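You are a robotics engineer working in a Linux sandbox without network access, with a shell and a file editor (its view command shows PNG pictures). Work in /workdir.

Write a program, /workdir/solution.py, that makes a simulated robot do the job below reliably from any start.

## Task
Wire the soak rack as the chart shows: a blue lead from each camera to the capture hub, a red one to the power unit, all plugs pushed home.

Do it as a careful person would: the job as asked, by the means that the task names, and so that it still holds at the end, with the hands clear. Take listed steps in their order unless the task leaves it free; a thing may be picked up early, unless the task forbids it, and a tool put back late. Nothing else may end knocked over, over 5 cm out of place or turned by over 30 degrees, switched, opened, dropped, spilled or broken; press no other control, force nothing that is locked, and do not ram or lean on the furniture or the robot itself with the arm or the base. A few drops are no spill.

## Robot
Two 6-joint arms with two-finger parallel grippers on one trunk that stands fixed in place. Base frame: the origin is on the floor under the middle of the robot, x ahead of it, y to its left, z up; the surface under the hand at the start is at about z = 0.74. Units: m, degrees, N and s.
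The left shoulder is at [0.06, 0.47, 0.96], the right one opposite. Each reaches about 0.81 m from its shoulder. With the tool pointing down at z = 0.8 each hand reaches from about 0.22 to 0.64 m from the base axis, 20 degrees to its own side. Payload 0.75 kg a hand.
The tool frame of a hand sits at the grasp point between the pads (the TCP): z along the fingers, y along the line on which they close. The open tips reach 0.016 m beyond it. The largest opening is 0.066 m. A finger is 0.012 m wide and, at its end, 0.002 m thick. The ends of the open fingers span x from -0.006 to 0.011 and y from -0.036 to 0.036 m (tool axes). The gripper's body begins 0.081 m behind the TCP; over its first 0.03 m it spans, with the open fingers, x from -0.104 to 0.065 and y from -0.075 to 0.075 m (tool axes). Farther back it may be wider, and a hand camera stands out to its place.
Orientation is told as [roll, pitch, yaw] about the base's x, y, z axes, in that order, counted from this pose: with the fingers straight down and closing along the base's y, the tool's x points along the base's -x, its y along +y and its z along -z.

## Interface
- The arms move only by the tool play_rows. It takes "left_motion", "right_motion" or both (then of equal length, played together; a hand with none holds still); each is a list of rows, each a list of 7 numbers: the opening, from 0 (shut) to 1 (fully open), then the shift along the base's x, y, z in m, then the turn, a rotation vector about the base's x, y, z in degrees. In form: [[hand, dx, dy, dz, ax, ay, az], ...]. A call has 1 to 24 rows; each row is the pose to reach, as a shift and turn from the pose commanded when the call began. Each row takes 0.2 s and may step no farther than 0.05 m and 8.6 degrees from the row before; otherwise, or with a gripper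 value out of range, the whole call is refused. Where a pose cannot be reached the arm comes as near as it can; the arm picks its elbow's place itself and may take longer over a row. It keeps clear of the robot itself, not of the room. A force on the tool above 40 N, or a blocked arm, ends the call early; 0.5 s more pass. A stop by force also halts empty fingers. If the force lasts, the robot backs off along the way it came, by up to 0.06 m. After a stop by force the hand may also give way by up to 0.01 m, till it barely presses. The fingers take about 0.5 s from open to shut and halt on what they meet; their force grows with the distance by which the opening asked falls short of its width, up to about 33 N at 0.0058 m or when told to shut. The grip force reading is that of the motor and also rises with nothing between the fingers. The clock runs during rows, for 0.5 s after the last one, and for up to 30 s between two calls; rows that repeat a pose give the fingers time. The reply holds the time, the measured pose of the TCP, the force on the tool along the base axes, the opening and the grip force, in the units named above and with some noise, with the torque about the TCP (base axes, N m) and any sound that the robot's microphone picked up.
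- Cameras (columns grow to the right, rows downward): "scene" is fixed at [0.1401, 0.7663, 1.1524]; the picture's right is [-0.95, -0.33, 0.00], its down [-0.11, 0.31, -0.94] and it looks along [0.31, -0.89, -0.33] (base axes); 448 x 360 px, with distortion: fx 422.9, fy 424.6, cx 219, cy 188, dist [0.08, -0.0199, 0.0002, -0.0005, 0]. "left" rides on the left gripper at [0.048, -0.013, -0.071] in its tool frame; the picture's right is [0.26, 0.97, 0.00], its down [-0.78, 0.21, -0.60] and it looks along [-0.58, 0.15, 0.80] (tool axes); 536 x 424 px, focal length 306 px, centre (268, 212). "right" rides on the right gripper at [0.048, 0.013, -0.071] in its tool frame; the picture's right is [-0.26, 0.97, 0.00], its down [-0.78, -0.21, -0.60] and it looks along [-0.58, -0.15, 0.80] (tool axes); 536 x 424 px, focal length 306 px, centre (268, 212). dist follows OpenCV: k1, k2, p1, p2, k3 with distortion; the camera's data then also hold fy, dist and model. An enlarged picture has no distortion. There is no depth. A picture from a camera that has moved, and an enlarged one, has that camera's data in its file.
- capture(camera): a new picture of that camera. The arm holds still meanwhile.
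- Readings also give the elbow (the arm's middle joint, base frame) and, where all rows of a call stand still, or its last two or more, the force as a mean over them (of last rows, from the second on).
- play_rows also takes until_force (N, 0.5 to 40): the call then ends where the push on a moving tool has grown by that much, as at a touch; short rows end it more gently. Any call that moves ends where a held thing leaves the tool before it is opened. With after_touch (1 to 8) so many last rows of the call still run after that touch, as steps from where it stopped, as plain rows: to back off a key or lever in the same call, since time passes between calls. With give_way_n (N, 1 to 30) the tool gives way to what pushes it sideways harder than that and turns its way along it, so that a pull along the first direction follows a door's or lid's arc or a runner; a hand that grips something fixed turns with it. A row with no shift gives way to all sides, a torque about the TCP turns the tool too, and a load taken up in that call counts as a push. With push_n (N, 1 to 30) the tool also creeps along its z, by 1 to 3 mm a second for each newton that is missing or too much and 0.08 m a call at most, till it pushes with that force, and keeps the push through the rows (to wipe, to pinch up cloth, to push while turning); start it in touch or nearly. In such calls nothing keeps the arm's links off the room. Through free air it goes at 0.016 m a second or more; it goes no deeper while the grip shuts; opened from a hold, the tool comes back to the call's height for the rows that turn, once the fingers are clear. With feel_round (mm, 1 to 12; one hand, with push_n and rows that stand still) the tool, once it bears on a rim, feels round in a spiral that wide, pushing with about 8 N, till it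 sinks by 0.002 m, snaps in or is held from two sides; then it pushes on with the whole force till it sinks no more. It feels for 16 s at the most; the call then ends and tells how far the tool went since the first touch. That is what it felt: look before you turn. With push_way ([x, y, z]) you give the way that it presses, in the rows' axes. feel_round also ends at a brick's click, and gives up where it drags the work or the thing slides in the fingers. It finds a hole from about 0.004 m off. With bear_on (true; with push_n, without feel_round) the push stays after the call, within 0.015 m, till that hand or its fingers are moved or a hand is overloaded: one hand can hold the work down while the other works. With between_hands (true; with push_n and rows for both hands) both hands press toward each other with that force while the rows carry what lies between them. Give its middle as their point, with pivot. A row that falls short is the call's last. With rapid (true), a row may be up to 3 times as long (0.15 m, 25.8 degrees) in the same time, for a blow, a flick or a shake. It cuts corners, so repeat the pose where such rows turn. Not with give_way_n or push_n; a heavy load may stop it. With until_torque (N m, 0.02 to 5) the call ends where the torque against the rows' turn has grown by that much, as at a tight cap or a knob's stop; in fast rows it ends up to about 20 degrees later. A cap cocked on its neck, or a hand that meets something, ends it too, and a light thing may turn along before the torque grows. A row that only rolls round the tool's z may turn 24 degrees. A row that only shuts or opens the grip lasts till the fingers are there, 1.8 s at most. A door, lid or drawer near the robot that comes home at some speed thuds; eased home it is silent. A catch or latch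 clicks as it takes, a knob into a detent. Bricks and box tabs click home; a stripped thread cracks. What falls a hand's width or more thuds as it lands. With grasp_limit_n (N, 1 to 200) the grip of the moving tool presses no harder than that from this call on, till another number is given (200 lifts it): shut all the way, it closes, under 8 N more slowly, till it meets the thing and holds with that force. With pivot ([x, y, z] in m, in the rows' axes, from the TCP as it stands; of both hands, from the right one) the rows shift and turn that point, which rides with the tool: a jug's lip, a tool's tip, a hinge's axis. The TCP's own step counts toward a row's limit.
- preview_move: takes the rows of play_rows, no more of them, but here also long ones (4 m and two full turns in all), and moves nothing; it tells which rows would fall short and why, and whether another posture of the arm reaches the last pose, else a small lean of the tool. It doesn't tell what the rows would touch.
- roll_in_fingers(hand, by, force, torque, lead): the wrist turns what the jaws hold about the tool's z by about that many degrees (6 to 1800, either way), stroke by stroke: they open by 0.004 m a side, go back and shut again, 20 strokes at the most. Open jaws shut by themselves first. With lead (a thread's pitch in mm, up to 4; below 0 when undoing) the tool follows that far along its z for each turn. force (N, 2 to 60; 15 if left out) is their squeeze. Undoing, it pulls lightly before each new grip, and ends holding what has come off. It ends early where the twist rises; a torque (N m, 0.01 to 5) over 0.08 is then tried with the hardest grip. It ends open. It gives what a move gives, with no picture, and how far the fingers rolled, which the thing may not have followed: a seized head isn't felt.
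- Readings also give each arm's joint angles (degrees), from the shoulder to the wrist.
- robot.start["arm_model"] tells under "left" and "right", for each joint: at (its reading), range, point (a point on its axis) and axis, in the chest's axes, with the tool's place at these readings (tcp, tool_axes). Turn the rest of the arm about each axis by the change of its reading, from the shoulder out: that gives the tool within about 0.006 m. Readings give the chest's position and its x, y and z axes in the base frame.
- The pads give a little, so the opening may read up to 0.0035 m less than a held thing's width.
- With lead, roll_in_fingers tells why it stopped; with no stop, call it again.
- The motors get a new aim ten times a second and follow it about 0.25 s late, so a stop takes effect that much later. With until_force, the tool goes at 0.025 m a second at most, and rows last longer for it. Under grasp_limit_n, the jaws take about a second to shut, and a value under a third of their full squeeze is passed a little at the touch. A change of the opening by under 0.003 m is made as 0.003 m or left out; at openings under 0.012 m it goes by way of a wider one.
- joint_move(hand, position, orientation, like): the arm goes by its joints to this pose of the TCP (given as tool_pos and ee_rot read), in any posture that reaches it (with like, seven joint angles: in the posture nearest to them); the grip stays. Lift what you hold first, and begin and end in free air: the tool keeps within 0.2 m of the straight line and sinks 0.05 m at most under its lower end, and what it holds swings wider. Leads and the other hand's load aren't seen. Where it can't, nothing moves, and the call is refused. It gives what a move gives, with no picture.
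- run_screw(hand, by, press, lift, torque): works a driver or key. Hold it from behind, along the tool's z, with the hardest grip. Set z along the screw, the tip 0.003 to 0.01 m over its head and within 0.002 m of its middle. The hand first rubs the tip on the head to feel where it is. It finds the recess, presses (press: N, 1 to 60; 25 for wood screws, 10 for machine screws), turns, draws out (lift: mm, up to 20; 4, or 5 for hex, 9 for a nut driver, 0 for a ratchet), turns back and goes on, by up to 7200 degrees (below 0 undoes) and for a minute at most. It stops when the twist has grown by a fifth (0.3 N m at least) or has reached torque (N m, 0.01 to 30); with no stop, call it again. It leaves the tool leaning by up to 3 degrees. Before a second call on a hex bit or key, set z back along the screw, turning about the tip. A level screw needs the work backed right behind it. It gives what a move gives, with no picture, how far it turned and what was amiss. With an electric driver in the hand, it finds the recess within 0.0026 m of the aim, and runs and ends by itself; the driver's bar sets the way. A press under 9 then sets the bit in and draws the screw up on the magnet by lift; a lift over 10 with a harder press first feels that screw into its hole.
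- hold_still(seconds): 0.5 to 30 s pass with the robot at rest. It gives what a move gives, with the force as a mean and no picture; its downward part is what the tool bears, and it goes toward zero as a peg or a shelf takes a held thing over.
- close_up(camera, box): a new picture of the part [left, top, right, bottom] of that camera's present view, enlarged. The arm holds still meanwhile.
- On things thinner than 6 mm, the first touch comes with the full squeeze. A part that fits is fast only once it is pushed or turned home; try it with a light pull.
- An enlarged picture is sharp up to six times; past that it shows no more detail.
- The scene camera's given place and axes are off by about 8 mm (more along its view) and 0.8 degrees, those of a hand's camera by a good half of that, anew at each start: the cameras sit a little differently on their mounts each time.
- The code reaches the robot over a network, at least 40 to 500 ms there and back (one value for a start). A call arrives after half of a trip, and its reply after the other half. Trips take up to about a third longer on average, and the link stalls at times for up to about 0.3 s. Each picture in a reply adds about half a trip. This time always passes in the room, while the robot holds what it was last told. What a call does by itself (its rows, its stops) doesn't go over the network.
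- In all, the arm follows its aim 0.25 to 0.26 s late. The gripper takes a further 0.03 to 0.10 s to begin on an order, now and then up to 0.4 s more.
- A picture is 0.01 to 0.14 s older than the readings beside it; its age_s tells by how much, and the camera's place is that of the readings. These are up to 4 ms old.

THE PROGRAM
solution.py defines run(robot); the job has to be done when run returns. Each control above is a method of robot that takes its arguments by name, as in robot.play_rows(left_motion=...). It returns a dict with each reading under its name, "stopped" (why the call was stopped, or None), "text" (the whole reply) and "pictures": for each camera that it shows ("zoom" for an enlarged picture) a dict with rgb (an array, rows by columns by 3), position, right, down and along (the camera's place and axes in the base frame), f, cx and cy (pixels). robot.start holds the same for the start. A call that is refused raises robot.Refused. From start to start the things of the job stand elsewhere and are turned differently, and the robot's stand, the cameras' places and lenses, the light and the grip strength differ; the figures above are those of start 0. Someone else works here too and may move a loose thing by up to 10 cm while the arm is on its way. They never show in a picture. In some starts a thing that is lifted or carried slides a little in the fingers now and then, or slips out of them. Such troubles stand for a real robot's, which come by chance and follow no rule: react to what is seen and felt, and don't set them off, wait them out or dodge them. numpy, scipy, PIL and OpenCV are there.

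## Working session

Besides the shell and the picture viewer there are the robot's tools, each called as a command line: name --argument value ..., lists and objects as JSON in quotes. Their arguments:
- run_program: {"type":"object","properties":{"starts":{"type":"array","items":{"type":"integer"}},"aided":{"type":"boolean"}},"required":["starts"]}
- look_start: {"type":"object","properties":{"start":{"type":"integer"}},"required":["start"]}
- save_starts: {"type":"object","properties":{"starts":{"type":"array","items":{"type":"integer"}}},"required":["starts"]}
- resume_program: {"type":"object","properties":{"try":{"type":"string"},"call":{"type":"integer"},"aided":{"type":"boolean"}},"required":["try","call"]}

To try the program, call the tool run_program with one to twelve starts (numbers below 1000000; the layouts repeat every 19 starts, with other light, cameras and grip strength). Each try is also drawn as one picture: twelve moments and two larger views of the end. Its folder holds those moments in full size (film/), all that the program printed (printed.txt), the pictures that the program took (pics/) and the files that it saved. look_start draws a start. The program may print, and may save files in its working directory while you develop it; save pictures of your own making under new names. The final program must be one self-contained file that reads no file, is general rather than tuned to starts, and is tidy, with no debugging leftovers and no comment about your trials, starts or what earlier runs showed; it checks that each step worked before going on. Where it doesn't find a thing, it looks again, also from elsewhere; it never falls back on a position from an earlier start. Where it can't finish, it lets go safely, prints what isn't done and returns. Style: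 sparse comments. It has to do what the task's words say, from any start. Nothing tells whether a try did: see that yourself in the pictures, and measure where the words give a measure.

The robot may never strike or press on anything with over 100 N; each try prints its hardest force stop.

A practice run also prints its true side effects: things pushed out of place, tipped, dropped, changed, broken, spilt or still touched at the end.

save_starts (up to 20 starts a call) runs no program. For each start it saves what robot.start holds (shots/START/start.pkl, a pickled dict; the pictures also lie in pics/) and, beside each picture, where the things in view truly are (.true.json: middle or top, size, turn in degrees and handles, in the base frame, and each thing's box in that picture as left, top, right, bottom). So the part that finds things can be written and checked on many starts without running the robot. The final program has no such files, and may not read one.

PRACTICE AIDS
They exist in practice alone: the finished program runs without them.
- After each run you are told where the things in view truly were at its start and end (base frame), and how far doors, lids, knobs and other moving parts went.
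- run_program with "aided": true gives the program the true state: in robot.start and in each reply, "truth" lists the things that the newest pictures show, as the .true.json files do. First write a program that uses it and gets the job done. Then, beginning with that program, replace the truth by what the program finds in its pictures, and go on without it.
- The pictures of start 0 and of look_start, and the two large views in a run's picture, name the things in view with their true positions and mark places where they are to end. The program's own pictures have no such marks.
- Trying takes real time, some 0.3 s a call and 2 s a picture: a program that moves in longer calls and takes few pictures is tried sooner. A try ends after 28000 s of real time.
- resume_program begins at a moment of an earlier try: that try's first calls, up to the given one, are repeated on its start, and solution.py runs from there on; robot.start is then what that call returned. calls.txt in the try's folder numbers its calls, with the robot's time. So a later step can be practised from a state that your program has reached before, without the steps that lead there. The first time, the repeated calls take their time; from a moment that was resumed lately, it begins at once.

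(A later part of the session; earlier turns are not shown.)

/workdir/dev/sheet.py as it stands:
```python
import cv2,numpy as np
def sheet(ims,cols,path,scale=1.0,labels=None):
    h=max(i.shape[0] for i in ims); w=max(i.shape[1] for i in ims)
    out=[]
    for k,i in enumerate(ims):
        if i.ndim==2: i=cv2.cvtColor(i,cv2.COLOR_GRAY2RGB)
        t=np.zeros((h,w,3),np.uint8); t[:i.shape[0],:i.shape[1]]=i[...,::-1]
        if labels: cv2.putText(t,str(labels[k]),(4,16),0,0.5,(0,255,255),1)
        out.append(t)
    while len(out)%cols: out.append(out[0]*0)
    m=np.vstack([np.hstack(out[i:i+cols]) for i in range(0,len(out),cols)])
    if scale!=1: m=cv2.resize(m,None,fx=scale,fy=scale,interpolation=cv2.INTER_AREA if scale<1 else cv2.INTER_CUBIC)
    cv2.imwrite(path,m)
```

```bash
cd /workdir && cat src/p6_plan.py
```

```text
# Planning

GRIP_AT = -0.0145
PITCHES = (-22, -18, -26, -15, -30, -34, -38, -42)
SPAN = 0.33
ROW_X = -0.184  # where plugs wait, behind the bows of the finished cables
LANES = np.arange(-0.40, 0.401, 0.01)
LANE_STEP = 9


class Plug:
    def __init__(self, colour, T):
        self.colour, self.T = colour, T
        self.mate = self.socket = None
        self.name = f"{colour} plug"
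        self.seated = False
        self.failures = 0

    @property
    def in_socket(self):
        return self.T[2, 3] > 0.025 and self.T[0, 3] > -METAL

    def hull(self):
        return apply(self.T, np.vstack(PARTS[self.colour][:2])[::7] * [1, 1.3, 1.4])


def shifted(T, x=0.0, y=0.0, z=0.0):
    return moved(T, np.array([x, y, z]))


def upright(T, roll=0):
    """A plug's pose with another roll."""
    return pose(euler(roll, -np.degrees(np.arcsin(T[2, 0])), heading(T)), T[:3, 3])


def grasp_pose(T, pitch, along=GRIP_AT, turn=0, roll=0):
    """Takes a plug by its sides, with the fingertips level with its underside."""
    R = euler(roll, 0, heading(T)) @ tool([0, 0, 0], pitch, turn)[:3, :3]
    tip = apply(T, [along, 0, 0])
    floor = 0.0008 + 0.014 * abs(np.sin(np.radians(roll)))
    tip = tip + euler(roll, 0, heading(T))[:, 2] * max(-0.0052, floor - tip[2])
    tip[2] += 0.0053 * abs(np.sin(np.radians(pitch)))
    return pose(R, tip - R @ FINGERTIP)


def best_seat(arm, plug, held):
    """Ease and tool pose with the plug home; a round plug may go in with the hand leaning."""
    seats = []
    for roll in (0, 12, 24) if plug.colour == "red" else (0,):
        seat = plug.socket @ pose(euler(-arm.sign * roll, 0, 0)) @ inverse(held)
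        seats.append((min(arm.ease(seat), 14) - 0.05 * roll, seat))
    return max(seats, key=lambda seat: seat[0])


def plan_direct(arms, plug, T):
    """The arm and pitch that take a plug from this pose to its socket, if any."""
    best, plan = 4, None
    for arm, pitch in itertools.product(arms, PITCHES):
        grasp = grasp_pose(T, pitch)
        penalty = 0.15 * abs(pitch - PITCHES[0])
        if 14 - penalty > best and abs(heading(T)) < 100 and arm.ease(grasp) > best + penalty:
            ease = min(arm.ease(grasp), best_seat(arm, plug, inverse(grasp) @ upright(T))[0])
            if ease - penalty > best:
                best, plan = ease - penalty, (arm, pitch)
    return plan


def free_places(arms, plug, clutter, yaws=(0, 25, -25)):
    """Places to lay a plug, free and near ones first, from where it can go on even if it swings."""
    clear = cv2.distanceTransform((clutter < 0.5).astype(np.uint8), cv2.DIST_L2, 5) * 0.001
    here, places = middle(plug.T), []
    for x, y, yaw in itertools.product(np.arange(-0.06, -0.2, -0.015), np.arange(-0.36, 0.37, 0.012), yaws):
        T = lying(plug.colour, x, y, yaw)
        if plug.mate.seated and norm(T[:3, 3] - plug.mate.T[:3, 3]) > SPAN:
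            continue
        cells = (PLAN_CORNER - apply(T, [[-0.026, 0, 0], [-0.014, 0, 0], [0.004, 0, 0]])[:, :2]) * 1000
        crowding = max(0, 0.022 - clear[tuple(cells.astype(int).T)].min())
        places.append((20 * crowding + norm(middle(T) - here) + 0.001 * abs(yaw), x, y, yaw))
    for swings in ((0, 35, -35), (0,)):
        for _, x, y, yaw in sorted(places):
            if abs(yaw) > 80 or all(plan_direct(arms, plug, lying(plug.colour, x, y, yaw + swing))
                                    for swing in swings):
                yield lying(plug.colour, x, y, yaw)


def plan_relay(arms, plug, clutter):
    """The arm, pitch, turn of the hand and free place that bring a plug into better reach."""
    grasps = [(arm, pitch, turn) for turn in (0, 180) for pitch in (-20, -10, -30, 0, -40, 12)
              for arm in arms if abs(wrap(heading(plug.T) + turn)) < 100
              and arm.ease(grasp_pose(plug.T, pitch, turn=turn)) > 4]
    for turn, yaws in ((0, (0, 25, -25)), (180, (85, -85))):
        options = [grasp[:2] for grasp in grasps if grasp[2] == turn]
        for T in free_places(arms, plug, clutter, yaws) if options else ():
            for arm, pitch in options:
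                if arm.ease(grasp_pose(T, pitch, turn=turn)) > 4:
                    return arm, pitch, turn, T
    raise Failed("it lies out of reach")


def pair_up(plugs):
    """Untouched leads lie folded, with their two plugs side by side."""
    def cost(a, b):
        x, y, _ = apply(inverse(a.T), b.T[:3, 3])
        turn = wrap(heading(a.T) - heading(b.T))
        return np.log1p((x / 0.006) ** 2 + ((abs(y) - 0.048) / 0.004) ** 2 + (turn / 8) ** 2)

    def pairings(rest):
        if not rest:
            yield []
        for other in rest[1:]:
            for more in pairings([plug for plug in rest[1:] if plug is not other]):
                yield [(rest[0], other), *more]

    leads = min(pairings(plugs), key=lambda leads: sum(cost(a, b) + cost(b, a) for a, b in leads))
    for a, b in leads:
        a.mate, b.mate = b, a
    return leads


def assign(arms, leads, colour, ports):
    """Gives each lead a camera, so that few plugs change hands and none goes far."""
    box = {"blue": "hub", "red": "power unit"}[colour]

    def give(lead, camera):
        ends = ((bay_y(camera, colour), f"camera {camera}"),
                (port_y(colour, ports[camera]), f"{box} port {ports[camera]}"))
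        for plug, (y, name) in zip(lead, ends):
            plug.socket, plug.name = pose(None, [0, y, SOCKET_Z]), f"{colour} plug for {name}"
        return sum((plug.T[1, 3] - plug.socket[1, 3]) ** 2
                   + (plan_direct(arms, plug, plug.T) is None) for plug in lead)

    options = {(k, camera): min(((give(ends, camera), ends) for ends in (lead, lead[::-1])),
                                key=lambda option: option[0])
               for k, lead in enumerate(leads) for camera in CAMERAS}
    order = min(itertools.permutations(CAMERAS),
                key=lambda order: sum(options[key][0] for key in enumerate(order)))
    for k, camera in enumerate(order):
        give(options[k, camera][1], camera)


def work_order(leads, middle_y):
    """The plugs lead by lead: inner leads first, but last those whose slack will loop far back."""
    def rank(lead):
        span = abs(lead[0].socket[1, 3] - lead[1].socket[1, 3])
        return span < 0.2, abs(lane_of(lead) - middle_y)

    return [plug for lead in sorted(leads, key=rank)
            for plug in sorted(lead, key=lambda plug: abs(plug.T[1, 3] - plug.socket[1, 3]))]


def lane_of(lead, along=0):
    return np.mean([apply(plug.T, [along, 0, 0])[1] for plug in lead])


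def out_of_the_way(plug):
    """Whether a plug lies where no finished cable will come."""
    return plug.T[0, 3] < ROW_X + 0.03 or abs(plug.T[1, 3]) > 0.325


def squeeze(poses, others):
    """How far plugs at the other poses, with their cables, reach into these plugs' finger room."""
    def axis(T, end):
        return T[:2, 3] + np.arange(0, end, -0.01)[:, None] * T[:2, 0]

    return sum(max(0, 0.024 - norm(axis(T, -BODY)[:, None] - axis(other, -0.2), axis=2).min())
               for T in poses for other in others) / 0.024


def lane_poses(lead, y):
    side = np.sign(lead[0].T[1, 3] - lead[1].T[1, 3])
    return [lying(plug.colour, ROW_X, y + aside * side, 0) for plug, aside in zip(lead, (0.023, -0.023))]


def share_lanes(costs):
    """The lane for each lead, a lane's width apart, at the least cost in all."""
    @functools.cache
    def fill(rest, first):
        if not rest or first >= len(LANES):
            return 1e6 * len(rest), ()
        options = [fill(rest, first + 1)]
        for k in rest:
            cost, lanes = fill(rest - {k}, first + LANE_STEP)
            options.append((cost + costs[k][first], ((k, first), *lanes)))
        return min(options)

    return fill(frozenset(range(len(costs))), 0)[1]


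def plan_tidying(leads, done):
    """The next lead to draw back into a lane of its own, as its plugs and their new poses."""
    poses = [[plug.T for plug in lead] for lead in leads]
    blocks = np.array([[squeeze(b, a) * (a is not b) for b in poses] for a in poses])
    costs, stays = [], []
    for k, lead in enumerate(leads):
        hemmed = [T for j in np.flatnonzero(blocks[k] > 0.25) for T in poses[j]]
        move = 1 + ((LANES - lane_of(lead, -0.05)) / 0.05) ** 2
        move += [10 * squeeze(hemmed, lane_poses(lead, y)) for y in LANES]
        here = np.clip(lane_of(lead, min(0, ROW_X - poses[k][0][0, 3])), LANES[0], LANES[-1])
        stay = ((LANES - here) / 0.015) ** 2
        settled = all(map(out_of_the_way, lead)) and not hemmed
        stays.append((stay < move) & (stay < 2) & settled | (done.count(lead) > 1))
        costs.append(np.where(stays[k], stay, move))
    moves = []
    for k, lane in share_lanes(costs):
        if not stays[k][lane]:
            goals = lane_poses(leads[k], LANES[lane])
            others = [T for other in poses if other is not poses[k] for T in other]
            trouble = 2 * blocks[:, k].sum() + squeeze(goals, others) + squeeze(others, goals)
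            moves.append((round(trouble, 1), 2 * done.count(leads[k]) - LANES[lane], k, goals))
    if not moves:
        return None, []
    _, _, k, goals = min(moves)
    way = np.mean([T[1, 3] for T in goals]) - lane_of(leads[k], ROW_X - poses[k][0][0, 3])
    return leads[k], sorted(zip(leads[k], goals), key=lambda move: -way * move[1][1, 3])


def plan_shift(arms, plug, T):
    """The arm and pitch that take a plug from where it lies to another pose on the table."""
    for margin, pitch, arm in itertools.product((8, 3), (-20, -10, -30, 0, -40), arms):
        if min(arm.ease(grasp_pose(plug.T, pitch)), arm.ease(grasp_pose(T, pitch))) > margin:
            return arm, pitch
    raise Failed("it lies out of reach")


def coloured(view):
    return np.maximum(tint(view.smooth, "blue"), tint(view.smooth, "red")) > 0.09


def clutter_map(views, plug):
    """Plan of the table that marks all but the bare mat and this plug; later views count most."""
    clutter = np.zeros(PLAN_SIZE[::-1], np.float32)
    for view in views:
        free = unhidden(view, view.fingers)
        marked = plan_view(view, free * coloured(view) * unhidden(view, [plug.hull()]))
        clutter = np.where(plan_view(view, free) > 0.9, marked, clutter)
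    return clutter


def choose_grip(view, plug):
    """Where along a plug and how wide the fingers come down clear of other leads, and how clear."""
    own = [apply(plug.T, part * [1.03, 1.1, 1.15] + [0.0005, 0, 0]) for part in PARTS[plug.colour][:2]]
    foreign = coloured(view) * unhidden(view, own + view.fingers)
    R = euler(0, 0, heading(plug.T))
    origin = plug.T[:3, 3] + R @ [-0.05, -0.04, -0.001]
    flat = view.flatten(foreign, origin, R[:, 1] / 2000, R[:, 0] / 2000, (161, 161))
    clear = cv2.distanceTransform((flat < 0.5).astype(np.uint8), cv2.DIST_L2, 5) / 2000
    x, y = np.mgrid[:161, :161] / 2000 - np.array([0.05, 0.04])[:, None, None]
    half, options = SIZES[plug.colour][0] / 2, []
    for along, gap in itertools.product(np.arange(-0.012, -0.0241, -0.001), (0.007, 0.005, 0.0035)):
        swept = (np.abs(x - along) < 0.0055) & (np.abs(y) > half + 0.001) & (np.abs(y) < half + gap + 0.0025)
        room = clear[swept].min() - 0.01 * (clear[swept] == 0).mean()
        options.append((min(room, 0.005) - 0.15 * abs(along - GRIP_AT) + 0.3 * gap,
                        along, 2 * (half + gap), room))
    return max(options)[1:]
```

```bash
cd /workdir && sed -n 1,420p src/p7_job.py
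```

```text
# The job

CALIBRATION_POSES = (((-0.13, 0.12, 0.13), -15, -35, 0), ((-0.10, 0.15, 0.10), -20, 0, 20),
                     ((-0.11, 0.20, 0.12), -10, -10, -25), ((-0.10, 0.22, 0.10), -5, 35, 0))
SURVEY_PLACES = ((-0.07, 0.30), (-0.19, 0.30), (-0.19, 0.08), (-0.07, 0.08))
CARRY_Z = 0.065
TAUT = 0.28
OFFSETS = ((0, 0), (0, 0), (0, 1.2), (0, -1.2), (1.2, 0), (-1.2, 0))


class Job:
    def __init__(self, robot):
        self.arms = [Arm(robot, side) for side in ("left", "right")]
        self.busy = None
        self.plugs = []
        self.carried = None
        self.views = []

    def park(self, arm):
        arm.grip = 1.0
        place = apply(arm.model.base(), [0.32, 0.42 * arm.sign, 0.98])
        arm.go(shifted(arm.T, z=max(0, 0.11 - arm.T[2, 3])), tool(place))

    def call_on(self, arm):
        if self.busy not in (None, arm):
            self.park(self.busy)
        self.busy = arm

    # Looking

    def calibrate(self, arm):
        self.call_on(arm)
        for x, y in ((0.38, 0.15), (0.32, 0.22), (0.42, 0.08), (0.30, 0.10)):
            arm.go(tool([x, y * arm.sign, 0.93]))
            picture = arm.robot.capture(camera=arm.side)["pictures"][arm.side]
            if arm.model.find_bench(picture, arm.q):
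                break
        else:
            raise Failed("the rack was not found")
        arm.look()
        for place, pitch, yaw, roll in CALIBRATION_POSES:
            goal = tool(np.multiply(place, [1, arm.sign, 1]), pitch, yaw * arm.sign, roll * arm.sign)
            if arm.ease(goal) > 2:
                arm.go(goal)
                arm.look()
        if len(arm.model.sightings) < 3:
            raise Failed("the labels on the rack were not made out")

    def read_wiring(self):
        """The hub's and the power unit's port for each camera."""
        columns = {}
        for (pitch, y), arm in itertools.product(((-32, 0.10), (-40, 0.16)), self.arms[::-1]):
            for yaw in (15, 3, 27):
                goal = tool([-0.13, y * arm.sign, 0.22], pitch, -yaw * arm.sign)
                if arm.ease(goal) > 2:
                    self.call_on(arm)
                    arm.go(goal)
                    for column, reading in read_chart(arm.look()).items():
                        columns[column] = max(reading, columns.get(column, reading))
                if len(columns) == 3 and min(columns.values())[0] > 0.86:
                    log('chart', columns)  #D
                    return {colour: dict(zip(columns["camera"][1], map(int, columns[colour][1])))
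                            for colour in SIZES}
        raise Failed("the chart could not be read")

    def overlook(self, arm, point, distance, yaw=0):
        """A picture of a point from as steeply above as the arm can manage."""
        for turn, pitch in itertools.product((np.clip(yaw, -40, 40), -25 * arm.sign), range(6, -45, -6)):
            goal = tool(point, pitch, turn) @ pose(None, [0, 0, -distance])
            if arm.ease(goal) > 5:
                self.call_on(arm)
                arm.grip = 1.0
                arm.go(shifted(arm.T, z=max(0, min(0.09, goal[2, 3]) - arm.T[2, 3])), goal)
                self.views = self.views[-30:] + [arm.look()]
                return self.views[-1]
        return None

    def survey(self, aside=0.0):
        views = []
        for arm in sorted(self.arms, key=lambda arm: arm is not self.busy):
            for x, y in SURVEY_PLACES:
                views.append(self.overlook(arm, [x + aside / 2, (y + aside) * arm.sign, 0], 0.19))
                if views[-1]: keep('survey', views[-1])  #D
        return [view for view in views if view]

    def finds(self, views, colour):
        hulls = [plug.hull() for plug in self.plugs if plug.in_socket]
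        return distinct([find for view in views for find in find_plugs(view, colour, hulls)])

    def find_leads(self):
        views = []
        for aside in (0.0, 0.04, -0.04):
            views += self.survey(aside)
            found = {colour: self.finds(views, colour) for colour in SIZES}
            log('found', {c: np.array([f[1] for f in found[c]]) for c in found})  #D
            if all(len(finds) >= 8 and finds[7][1] > 0.7 for finds in found.values()):
                break
        if min(map(len, found.values())) < 8:
            raise Failed("not all the plugs were found")
        return {colour: pair_up([Plug(colour, T) for T, _ in finds[:8]])
                for colour, finds in found.items()}

    def track(self, views):
        """Updates the loose plugs from the views; returns those that were found."""
        found = []
        for colour in SIZES:
            loose = [plug for plug in self.plugs if plug.colour == colour and not plug.in_socket]
            finds = self.finds(views, colour)
            costs = np.full((len(loose), len(finds) + len(loose)), 9.0)
            for i, plug in enumerate(loose):
                for j, (T, share) in enumerate(finds):
                    way = norm(middle(T) - middle(plug.T)) + 0.0003 * abs(wrap(heading(T) - heading(plug.T)))
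                    costs[i, j] = np.sqrt(way + 0.002) + 0.6 * (1 - share)
                in_view = any(sample(np.pad(unhidden(view, view.fingers), 1), view.project(plug.hull())[None] + 1).min() > 0.5
                              for view in views)
                costs[i, len(finds) + i] = 0.6 if in_view else 0.36
            for i, j in zip(*linear_sum_assignment(costs)):
                if j < len(finds):
                    if norm(loose[i].T[:3, 3] - finds[j][0][:3, 3]) > 0.006: log('  moved', loose[i].name, fmt(loose[i].T), fmt(finds[j][0]), round(finds[j][1], 2))  #D
                    loose[i].T = finds[j][0]
                    found.append(loose[i])
        return found

    def inspect(self, arm, plug):
        """Finds a loose plug afresh; returns a close view of it."""
        for aside in (0.0, 0.04, None):
            for looker in sorted(self.arms, key=lambda other: other is not arm):
                view = self.overlook(looker, middle(plug.T), 0.10, heading(plug.T))
                if view:
                    break
            if view: keep('over', view)  #D
            if view and (plug in self.track([view]) or plug.in_socket):
                close = looker.zoom(middle(plug.T), 2.5)
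                rolls = (0, 30, -30, 60, -60, 90) if plug.colour == "blue" else (0,)
                guesses = [varied(plug.T, z=z, roll=roll) for z in (0, 0.004) for roll in rolls]
                T, share = best_fit(close, plug.colour, guesses, [0.004, 0.004, 0.002, 0.2, 0.1, 0.1],
                                    close.fingers)
                keep('close', close, colour=plug.colour, T=T); log('  close', fmt(T), round(share, 2))  #D
                if share > 0.5:
                    plug.T = T
                    return close
            if plug.in_socket:
                plug.T = lying(plug.colour, -0.035, plug.T[1, 3], 0)
            if aside is not None:
                self.track(self.survey(aside))
        raise Failed("it was not found")

    def is_home(self, arm, plug):
        """Looks whether a plug sits right home in its socket."""
        view = arm.zoom(middle(plug.socket), 2.5)
        T, share = best_fit(view, plug.colour, [shifted(plug.socket, x=x) for x in (0, -0.004, -0.008)],
                            [0.004, 0.001, 0.0003, 0.03, 0.01, 0.05], view.fingers)
        keep('home', view, colour=plug.colour, T=T); log('  home', fmt(inverse(plug.socket) @ T), round(share, 2))  #D
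        if share > 0.45:
            plug.T = T
        return share > 0.45 and T[0, 3] > -0.0012

    # Handling

    def check_grip(self, arm, plug):
        if abs(arm.reading("opening") + 0.0013 - SIZES[plug.colour][0]) > 0.0015:
            raise Failed(f"the fingers closed to {1000 * arm.reading('opening'):.0f} mm")

    def pick(self, arm, plug, pitch, turn, close):
        """Takes a plug and draws it back from under any cable; returns its pose in the hand."""
        along, opening, room = choose_grip(close, plug)
        log('  grip', round(along * 1e3), round(opening * 1e3), round(room * 1e3, 1))  #D
        self.call_on(arm)
        grasp = grasp_pose(plug.T, pitch, along, turn)
        arm.grip = opening / FULL_OPENING
        arm.go(shifted(grasp, z=0.08), shifted(grasp, z=0.028))
        arm.look()
        view = arm.zoom(middle(plug.T))
        T, share = best_fit(view, plug.colour, [plug.T], [0.002, 0.002, 0.001, 0.1, 0.05, 0.05], view.fingers)
        keep('hover', view, colour=plug.colour, T=T); log('  hover', fmt(inverse(plug.T) @ T), round(share, 2))  #D
        if share < 0.45:
            raise Failed("it is no longer where it was")
        plug.T = T
        roll = np.clip(roll_of(T), -30, 30) * (plug.colour == "blue" and abs(roll_of(T)) > 12)
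        grasp = grasp_pose(T, pitch, along, turn, roll)
        arm.go(shifted(grasp, z=0.014), pace=0.008)
        arm.settle(shifted(grasp, z=0.014), 0.0015, 2)
        arm.go(grasp, pace=0.005)
        arm.settle(grasp, 0.001, 2)
        log('  at', mm(twist(grasp, arm.T)), roll)  #D
        held = pose(grasp[:3, :3].T @ upright(T, roll)[:3, :3], (inverse(arm.T) @ T)[:3, 3] * [1, 0, 1])
        self.carried = plug, held
        arm.set_opening(0)
        arm.slacken()
        self.check_grip(arm, plug)
        back = -T[:3, 0] * [1, 1, 0] * (0.03 if room < 0.008 or T[0, 3] > -0.05 else 0)
        rise = [0, 0, 0 if plug.in_socket else 0.004]
        arm.go(moved(grasp, back + rise), moved(grasp, back + [0, 0, 0.028]), pace=0.012)
        return held

    def carry(self, arm, plug, held, goal, height):
        """Crosses to a pose as high up as is asked and as the cable allows, to keep it off the others."""
        start, path = arm.T, []
        for share in np.linspace(0, 1, 5):
            T = moved(start, share * twist(goal, start))
            rear = apply(T @ held, [-BODY, 0, 0])
            level = height
            if plug.mate.seated:
                chord = norm((rear - apply(plug.mate.socket, [-BODY, 0, 0]))[:2])
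                level = min(height, max(CARRY_Z, SOCKET_Z + np.sqrt(max(0, TAUT ** 2 - chord ** 2))))
            rises = np.linspace(max(0, level - rear[2]), 0, 5)
            path.append(shifted(T, z=next((z for z in rises if arm.ease(shifted(T, z=z)) > 0), 0)))
        arm.go(*path, goal, pace=0.02)

    def measure(self, arm, plug, held):
        """Finds how a plug sits in the fingers."""
        self.check_grip(arm, plug)
        hand = arm.look().tool
        view = arm.zoom(middle(hand @ held))
        guesses = [varied(hand @ held, x, z, 0, pitch) for x, z, pitch in
                   itertools.product((0, -0.005, 0.005), (0, -0.003, 0.003), (0, 12, -12, 24, -24))]
        T, share = best_fit(view, plug.colour, guesses, [0.003, 0.001, 0.003, 0.02, 0.15, 0.015],
                            view.fingers[:1])
        keep('held', view, colour=plug.colour, T=T); log('  held', fmt(inverse(hand @ held) @ T), round(share, 2), 'labels', arm.view.labels, 'play', np.degrees(arm.model.play), 'tip in plug', apply(inverse(T) @ hand, FINGERTIP) * 1e3)  #D
        if share < 0.55:
            raise Failed("it could not be made out in the fingers")
        self.carried = plug, inverse(hand) @ T
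        return self.carried[1]

    def line_up(self, arm, plug, held):
        """Brings a plug in front of its socket; returns its pose in the hand and the tool's seat."""
        seat = best_seat(arm, plug, held)[1]
        for _ in range(4):
            arm.go(shifted(seat, x=-METAL - 0.022), pace=0.012)
            arm.lean([1, 0, 0])
            arm.go(shifted(seat, x=-METAL - 0.016), pace=0.004, steady=True)
            held = self.measure(arm, plug, held)
            ease, seat = best_seat(arm, plug, held)
            if ease < 1 or apply(seat, FINGERTIP)[0] > -0.007:
                raise Failed("it sits badly in the fingers")
            error = twist(seat, arm.T)
            log('  lined', mm(error), round(ease))  #D
            if norm(error[1:3]) < 0.004 and norm(error[3:]) < 0.06:
                break
        return held, seat

    def insert(self, arm, plug, held):
        above = shifted(best_seat(arm, plug, held)[1], z=CARRY_Z - SOCKET_Z)
        self.carry(arm, plug, held, shifted(above, x=-0.05), 0.14 if plug.mate.seated else 0.085)
        arm.go(shifted(above, x=-0.036), pace=0.02)
        for dy, dz in OFFSETS:
            self.check_grip(arm, plug)
            held, seat = self.line_up(arm, plug, held)
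            if self.push_home(arm, held, shifted(seat, -METAL, dy / 1000, dz / 1000)):
                return
        raise Failed("it did not go into its socket")

    def push_home(self, arm, held, mouth):
        def tip():
            return apply(arm.T @ held, [METAL, 0, 0]) - apply(mouth @ held, [METAL, 0, 0])

        for depth in (-0.011, -0.007, -0.004, -0.0015, 0.001, 0.003):
            arm.go(shifted(mouth, x=depth), pace=0.003, steady=True)
            log('    step', tip() * 1e3, arm.reading('ft_force'))  #D
        arm.snapped, way = False, arm.way
        # The harder the push, the less is spent on friction, which counts toward the force limit.
        for force, lean in ((3, 1), (6.5, 1), (10, 0.7), (14, 0.4), (17, 0.2), (20, 0), (23, 0)):
            goal = moved(mouth, tip() + [0.0025, 0, 0])
            arm.way = way * lean
            arm.press(goal, force, apply(goal @ held, [METAL, 0, 0]))
            log('    push', force, tip() * 1e3, mm(twist(goal, arm.T))[3:], arm.reading('ft_force'), arm.snapped)  #D
            if (arm.snapped or force >= 10 and tip()[0] < 0.004 or tip()[0] > METAL + 0.004
                    or norm(arm.reading("ft_force")) > 36):
                break
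        depth = tip()[0]
        arm.trim = np.zeros(6)
        arm.slacken()
        return depth > METAL - (0.003 if arm.snapped else 0.0005)

    def let_go(self, arm, plug):
        arm.set_opening(max(arm.reading("opening"), SIZES[plug.colour][0]) + 0.008)
        self.carried = None
        start = arm.T
        arm.go(start @ pose(None, [0, 0, -0.025]), pace=0.008)
        arm.grip = 0.7
        arm.go(start @ pose(None, [0, 0, -0.06]), pace=0.015)

    def put_down(self, arm, plug, held, T, height=CARRY_Z):
        goal = shifted(T @ inverse(held), z=0.001)
        goal = shifted(goal, z=max(0, 0.005 - apply(goal, FINGERTIP)[2]))
        self.carry(arm, plug, held, shifted(goal, z=0.015), height)
        arm.go(goal, pace=0.005)
        arm.settle(goal, 0.0015, 2)
        plug.T = T
        self.let_go(arm, plug)

    def advance(self, plug):
        """Plugs a plug in, or else lays it where it can be taken better."""
        nearest = min(self.arms, key=lambda arm: arm.model.stretch(tool(middle(plug.T))))
        arm = (plan_direct(self.arms, plug, plug.T) or [nearest])[0]
        close = self.inspect(arm, plug)
        plan = plan_direct(self.arms, plug, plug.T)
        log('  plan', plan and (plan[0].side, plan[1]))  #D
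        if plan:
            arm, pitch = plan
            self.insert(arm, plug, self.pick(arm, plug, pitch, 0, close))
            self.let_go(arm, plug)
            plug.T = plug.socket
            arm.look()
            plug.seated = self.is_home(arm, plug)
            if not plug.seated:
                raise Failed("it is not right home")
        else:
            arm, _, _, T = plan_relay(self.arms, plug, clutter_map(self.views, plug))
            self.overlook(arm, middle(T), 0.15)
            arm, pitch, turn, T = plan_relay(self.arms, plug, clutter_map(self.views, plug))
            log('  relay', arm.side, pitch, turn, fmt(T))  #D
            self.put_down(arm, plug, self.pick(arm, plug, pitch, turn, close), T)

    def shift(self, plug, T):
        """Moves a loose plug to another pose on the table."""
        arms = sorted(self.arms, key=lambda arm: arm is not self.busy)
        close = self.inspect(plan_shift(arms, plug, T)[0], plug)
        if norm(middle(plug.T) - middle(T)) > 0.012 or abs(heading(plug.T)) > 20:
            arm, pitch = plan_shift(arms, plug, T)
            self.put_down(arm, plug, self.pick(arm, plug, pitch, 0, close), T, 0.035)

    def tidy(self, leads):
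        """Draws the loose leads back side by side, so that no finished cable will lie on a plug."""
        done = []
        while True:
            lead, moves = plan_tidying(leads, done)
            if not lead:
                return
            done.append(lead)
            try:
                for plug, T in moves:
                    log('== tidy', plug.name, fmt(plug.T), fmt(T), 't', self.busy.reply['time'], 'pic', len(OUT))  #D
                    self.shift(plug, T)
            except Failed as trouble:
                print(f"While drawing a {lead[0].colour} lead back: {trouble}")
                log('  FAILED', trouble)  #D
                self.recover()
            view = self.overlook(self.busy, [ROW_X + 0.02, lane_of(lead), 0], 0.15)
            if view: keep('after', view)  #D
            self.track([view] if view else [])

    def lay_aside(self, arm, plug, held):
        """Lays a held plug on a free place."""
        x, _, z = middle(arm.T @ held)
        back = shifted(arm.T, x=min(0, -0.075 - x))
        arm.go(back, shifted(back, z=max(0, CARRY_Z - z)), pace=0.012)
        plug.T = arm.T @ held
        for T in free_places(self.arms, plug, clutter_map(self.views + [arm.look()], plug)):
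            for tilt in (0, 10, -10, 20, -20):
                if arm.ease(varied(T, pitch=tilt) @ inverse(held)) > 2:
                    return self.put_down(arm, plug, held, varied(T, z=0.0003 * abs(tilt), pitch=tilt))
        self.put_down(arm, plug, held, lying(plug.colour, *middle(plug.T)[:2], heading(plug.T)))

    def recover(self):
        """Lays down whatever is held and lifts the hand clear."""
        arm = self.busy
        for _ in range(3):
            try:
                if self.carried:
                    plug, held = self.carried
                    T = arm.T @ held
                    if T[2, 3] > 0.014 and arm.reading("opening") > 0.004:
                        self.lay_aside(arm, plug, held)
                    else:
                        plug.T = lying(plug.colour, *middle(T)[:2], heading(T))
                        self.let_go(arm, plug)
                arm.go(shifted(arm.T, x=-0.005, z=max(0, 0.09 - arm.T[2, 3])), pace=0.015)
                return
            except Failed as trouble:
                print("While letting go:", trouble)
        self.carried = None
        arm.set_opening(0.03)

    def wire(self, plug):
        for _ in range(4):
            if plug.seated:
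                return
            log('==', plug.name, fmt(plug.T), 't', self.busy.reply['time'], 'pic', len(OUT))  #D
            try:
                self.advance(plug)
            except Failed as trouble:
                print(f"Trying the {plug.name} again: {trouble}")
                log('  FAILED', trouble)  #D
                self.recover()
                count_failure()  #D
            if any(arm.popped for arm in self.arms):
                self.review()

    def review(self):
        """Looks at every plug that has been pushed home."""
        for arm in self.arms:
            arm.popped = False
        for plug in sorted(self.plugs, key=lambda plug: plug.socket[1, 3] * self.busy.sign, reverse=True):
            point = middle(plug.socket)
            arm = min(self.arms, key=lambda arm: arm.model.stretch(tool(point)))
            if plug.seated and self.overlook(arm, point, 0.08):
                plug.seated = self.is_home(arm, plug)

    def do(self):
        for arm in self.arms:
            self.park(arm)
        for arm in self.arms:
            self.calibrate(arm)
        wiring = self.read_wiring()
        leads = self.find_leads()
        both = leads["blue"] + leads["red"]
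        self.plugs = [plug for lead in both for plug in lead]
        keep('mark', self.views[-1])  #D
        self.tidy(both)
        self.track(self.survey())
        keep('mark', self.views[-1])  #D
        for colour in SIZES:
            assign(self.arms, leads[colour], colour, wiring[colour])
        self.plugs = work_order(both, self.busy.model.base()[1, 3])
        for p in self.plugs: log(p.name, fmt(p.T), round(p.socket[1, 3], 3))  #D
        for _ in range(3):
            for plug in self.plugs:
                self.wire(plug)
            self.review()
```

```bash
cd /workdir && sed -n 421,900p src/p7_job.py; cat dev/dbg.py dev/lib.py dev/replay.py
```

```text
            if all(plug.seated for plug in self.plugs):
                break


def run(robot):
    job = Job(robot)
    try:
        job.do()
    except (Failed, robot.Refused) as trouble:
        print("Stopping:", trouble)
        job.recover()
    except Enough: print('enough')  #D
    finally: dump()  #D
    keep('mark', job.views[-1]); job.survey()  #D
    dump()  #D
    for arm in job.arms:
        job.park(arm)
    left = [plug.name for plug in job.plugs if not plug.seated] if job.plugs else ["all the wiring"]
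    print("Not done: " + ", ".join(left) if left else "All the plugs are home.")


import pickle, time
np.set_printoptions(precision=2,suppress=True,linewidth=220)
def ypr(T):
    R=T[:3,:3]; return np.degrees([np.arctan2(R[2,1],R[2,2]),-np.arcsin(R[2,0]),np.arctan2(R[1,0],R[0,0])])
def fmt(T): return np.r_[T[:3,3]*1e3,ypr(T)].round(1)
def mm(e): return np.asarray(e)*[1e3,1e3,1e3,57.3,57.3,57.3]
def pack(v): return dict(rgb=cv2.imencode('.png',v.rgb)[1].tobytes(),f=v.f,cx=v.centre[0]+.5,cy=v.centre[1]+.5,T=v.T,hidden=v.fingers,tool=v.tool,labels=getattr(v,'labels',-1))
OUT=[]
def keep(tag,v,**kw): OUT.append((tag,pack(v),kw)); return v
def dump(): pickle.dump(OUT,open('out.pkl','wb'))
LOGF=[]
def log(*a):
    if not LOGF: LOGF.append(open('log.txt','w'))
    print(*a,file=LOGF[0],flush=True)
class Enough(Exception): pass
FAILS=[]
def count_failure():
    FAILS.append(1)
    if len(FAILS)>=8: raise Enough()
import sys,glob,pickle,time
sys.path.insert(0,'/workdir/dev')
from sheet import sheet
import numpy as np
np.set_printoptions(precision=2,suppress=True,linewidth=200)
for _f in sorted(glob.glob('/workdir/src/p*.py')): exec(compile(open(_f).read(),_f,'exec'))
def draw(v,colour,T,im=None,col=(255,255,0)):
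    im=v.rgb.copy() if im is None else im
    p,n=outline(v,colour,T)
    for x,y in v.project(p):
        if 0<=x<im.shape[1]-1 and 0<=y<im.shape[0]-1: im[int(round(y)),int(round(x))]=col
    return im
def ypr(T):
    R=T[:3,:3]; return np.degrees([np.arctan2(R[2,1],R[2,2]),-np.arcsin(R[2,0]),np.arctan2(R[1,0],R[0,0])])
def fmt(T): return np.r_[T[:3,3]*1e3,ypr(T)]
exec(open('/workdir/dev/dbg.py').read())
def unpack(d):
    v=View(d,d['T']); v.hidden=v.fingers=d['hidden']; v.tool=d.get('tool'); v.labels=d['labels']; return v
def load(run): return [(t,unpack(d),kw) for t,d,kw in pickle.load(open(f'/workdir/runs/{run}/out.pkl','rb'))]
class Items:
    def __init__(s,run):
        s.files=sorted(glob.glob(f'/workdir/runs/{run}/items/*.pkl')); s.all=None
        if s.files: s.tags=[f.rsplit('_',1)[1][:-4] for f in s.files]
        else: s.all=pickle.load(open(f'/workdir/runs/{run}/out.pkl','rb')); s.tags=[o[0].split()[0] for o in s.all]
    def __len__(s): return len(s.tags)
    def __getitem__(s,i):
        t,d,kw=s.all[i] if s.all else pickle.load(open(s.files[i],'rb'))
        if isinstance(d['rgb'],bytes): d=dict(d,rgb=cv2.imdecode(np.frombuffer(d['rgb'],np.uint8),1))
        return t,unpack(d),kw
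    def where(s,*tag): return [i for i,t in enumerate(s.tags) if t in tag]
OLDF=np.array([[x, y, z] for z, xs, ys in ((0.0175, (-0.004, 0.011), (-0.001, 0.005)),(-0.062, (-0.028, 0.034), (-0.002, 0.045))) for x in xs for y in ys])
def old_tool(v):
    a,b=v.hidden; op=norm(a[0]-b[0])+0.002
    f=OLDF+[0,op/2,0]; P=np.vstack([f,f*[1,-1,1]]); Q=np.vstack([a,b])
    U,S,Vt=np.linalg.svd((Q-Q.mean(0)).T@(P-P.mean(0))); R=U@np.diag([1,1,np.linalg.det(U@Vt)])@Vt
    return pose(R,Q.mean(0)-R@P.mean(0)),op
TIGHT=np.array([[x, y, z] for z, xs, ys in ((0.0168, (-0.0035, 0.0095), (0.0, 0.0035)),(-0.055, (-0.017, 0.021), (0.006, 0.033))) for x in xs for y in ys])
def upgrade(v):
    T,op=old_tool(v); v.tool=T; s=np.sign((inverse(T)@v.T)[1,3])
    v.fingers=[apply(T,(TIGHT+[0,op/2,0])*[1,k,1]) for k in (s,-s)]; v.opening=op; v.side=s
    return v
from lib import *
import json
def pictures(run):
    for f in sorted(glob.glob(f'/workdir/runs/{run}/pics/*.png'),key=lambda f:int(f.split('/')[-1].split('_')[0])):
        side=f.split('_')[-1][:-4]
        if side in('left','right'):
            d=json.load(open(f[:-3]+'json')); yield f,side,d
def replay(run,start,n=99):
    st=pickle.load(open(f'/workdir/shots/{start%19}/start.pkl','rb'))
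    M={s:Model(st,s) for s in('left','right')}; Q={s:np.radians(st[f'{s}_joint angles'])[JOINTS] for s in M}; seen=set()
    for f,side,d in list(pictures(run))[:n]:
        if f.split('/')[-1].startswith('000'): continue
        p=dict(d); p['rgb']=cv2.imread(f)[:,:,::-1].copy()
        if 'f' not in p: print(d); 
        if side not in seen:
            if M[side].find_bench(p,Q[side]): seen.add(side)
            continue
        yield f,M[side].view(p,Q[side])
if __name__=='__main__':
    ims=[];lab=[]
    for f,v in replay(sys.argv[1],int(sys.argv[2]),int(sys.argv[3])):
        if v.T[2,3]>0.24:
            r=read_chart(v); print(f[-14:],v.labels,r)
            down = -0.001 * euler(0, 30, 0)[:, 2]
            ims.append(v.flatten(v.rgb, [0.19, 0.35, 0.15] - 170 * down, [0, -0.001, 0], down, (700, 280))); lab.append(f[-14:])
    sheet(ims,3,'/workdir/v/a.png',0.9,lab)
```

```bash
cd /workdir && python dev/replay.py 015_start2 2 99; ls runs; ls runs/015_start2; cat dev/show.py dev/sheet.py
```

```text
s/006_left.png 8 {}
/022_right.png 14 {}
/035_right.png 26 {'camera': (np.float32(0.9325813), ('A', 'B', 'C', 'D'))}
/037_right.png 28 {'red': (np.float32(0.97511566), ('1', '3', '4', '2'))}
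/040_right.png 23 {'camera': (np.float32(0.9458272), ('A', 'B', 'C', 'D'))}
s/044_left.png 28 {'camera': (np.float32(0.92366207), ('A', 'B', 'C', 'D'))}
s/046_left.png 30 {'camera': (np.float32(0.9354638), ('A', 'B', 'C', 'D'))}
s/049_left.png 23 {'camera': (np.float32(0.9205109), ('A', 'B', 'C', 'D'))}
/053_right.png 30 {'red': (np.float32(0.9745523), ('1', '3', '4', '2'))}
/055_right.png 18 {'red': (np.float32(0.9695472), ('1', '3', '4', '2'))}
/058_right.png 33 {'camera': (np.float32(0.93277466), ('A', 'B', 'C', 'D'))}
s/062_left.png 31 {'camera': (np.float32(0.9232662), ('A', 'B', 'C', 'D'))}
s/064_left.png 20 {}
s/067_left.png 30 {'camera': (np.float32(0.91598624), ('A', 'B', 'C', 'D'))}
002_start1
003_start0
004_start0
004_start1
004_start14
004_start4
005_start0
006_start0
007_start0
008_start0
009_start0
009_start1
009_start14
010_start0
010_start1
010_start14
010_start4
011_start0
012_start0
012_start14
013_start0
013_start1
013_start14
014_start14
014_start17
014_start2
015_start1
015_start14
015_start17
015_start2
calls.txt
film
film.png
out.pkl
pics
printed.txt
solution.py
from lib import *
O=Items(sys.argv[1]); cols=int(sys.argv[2]); sc=float(sys.argv[3]); W=O.where; sel=eval(sys.argv[4]) if len(sys.argv)>4 else range(len(O))
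ims=[];lab=[]
for i in sel:
    t,v,kw=O[i]; im=(255*(v.rgb/255.)**0.75).astype(np.uint8)
    if kw.get('T') is not None: draw(v,kw['colour'],kw['T'],im)
    if len(sys.argv)>5:
        for h in v.hidden: cv2.polylines(im,[cv2.convexHull(v.project(h).astype(np.int32))],True,(255,0,255),1)
    ims.append(im[::-1,::-1]); lab.append(f'{i} {t}')
sheet(ims,cols,'/workdir/v/a.png',sc,lab)
import cv2,numpy as np
def sheet(ims,cols,path,scale=1.0,labels=None):
    h=max(i.shape[0] for i in ims); w=max(i.shape[1] for i in ims)
    out=[]
    for k,i in enumerate(ims):
        if i.ndim==2: i=cv2.cvtColor(i,cv2.COLOR_GRAY2RGB)
        t=np.zeros((h,w,3),np.uint8); t[:i.shape[0],:i.shape[1]]=i[...,::-1]
        if labels: cv2.putText(t,str(labels[k]),(4,16),0,0.5,(0,255,255),1)
        out.append(t)
    while len(out)%cols: out.append(out[0]*0)
    m=np.vstack([np.hstack(out[i:i+cols]) for i in range(0,len(out),cols)])
    if scale!=1: m=cv2.resize(m,None,fx=scale,fy=scale,interpolation=cv2.INTER_AREA if scale<1 else cv2.INTER_CUBIC)
    cv2.imwrite(path,m)
```

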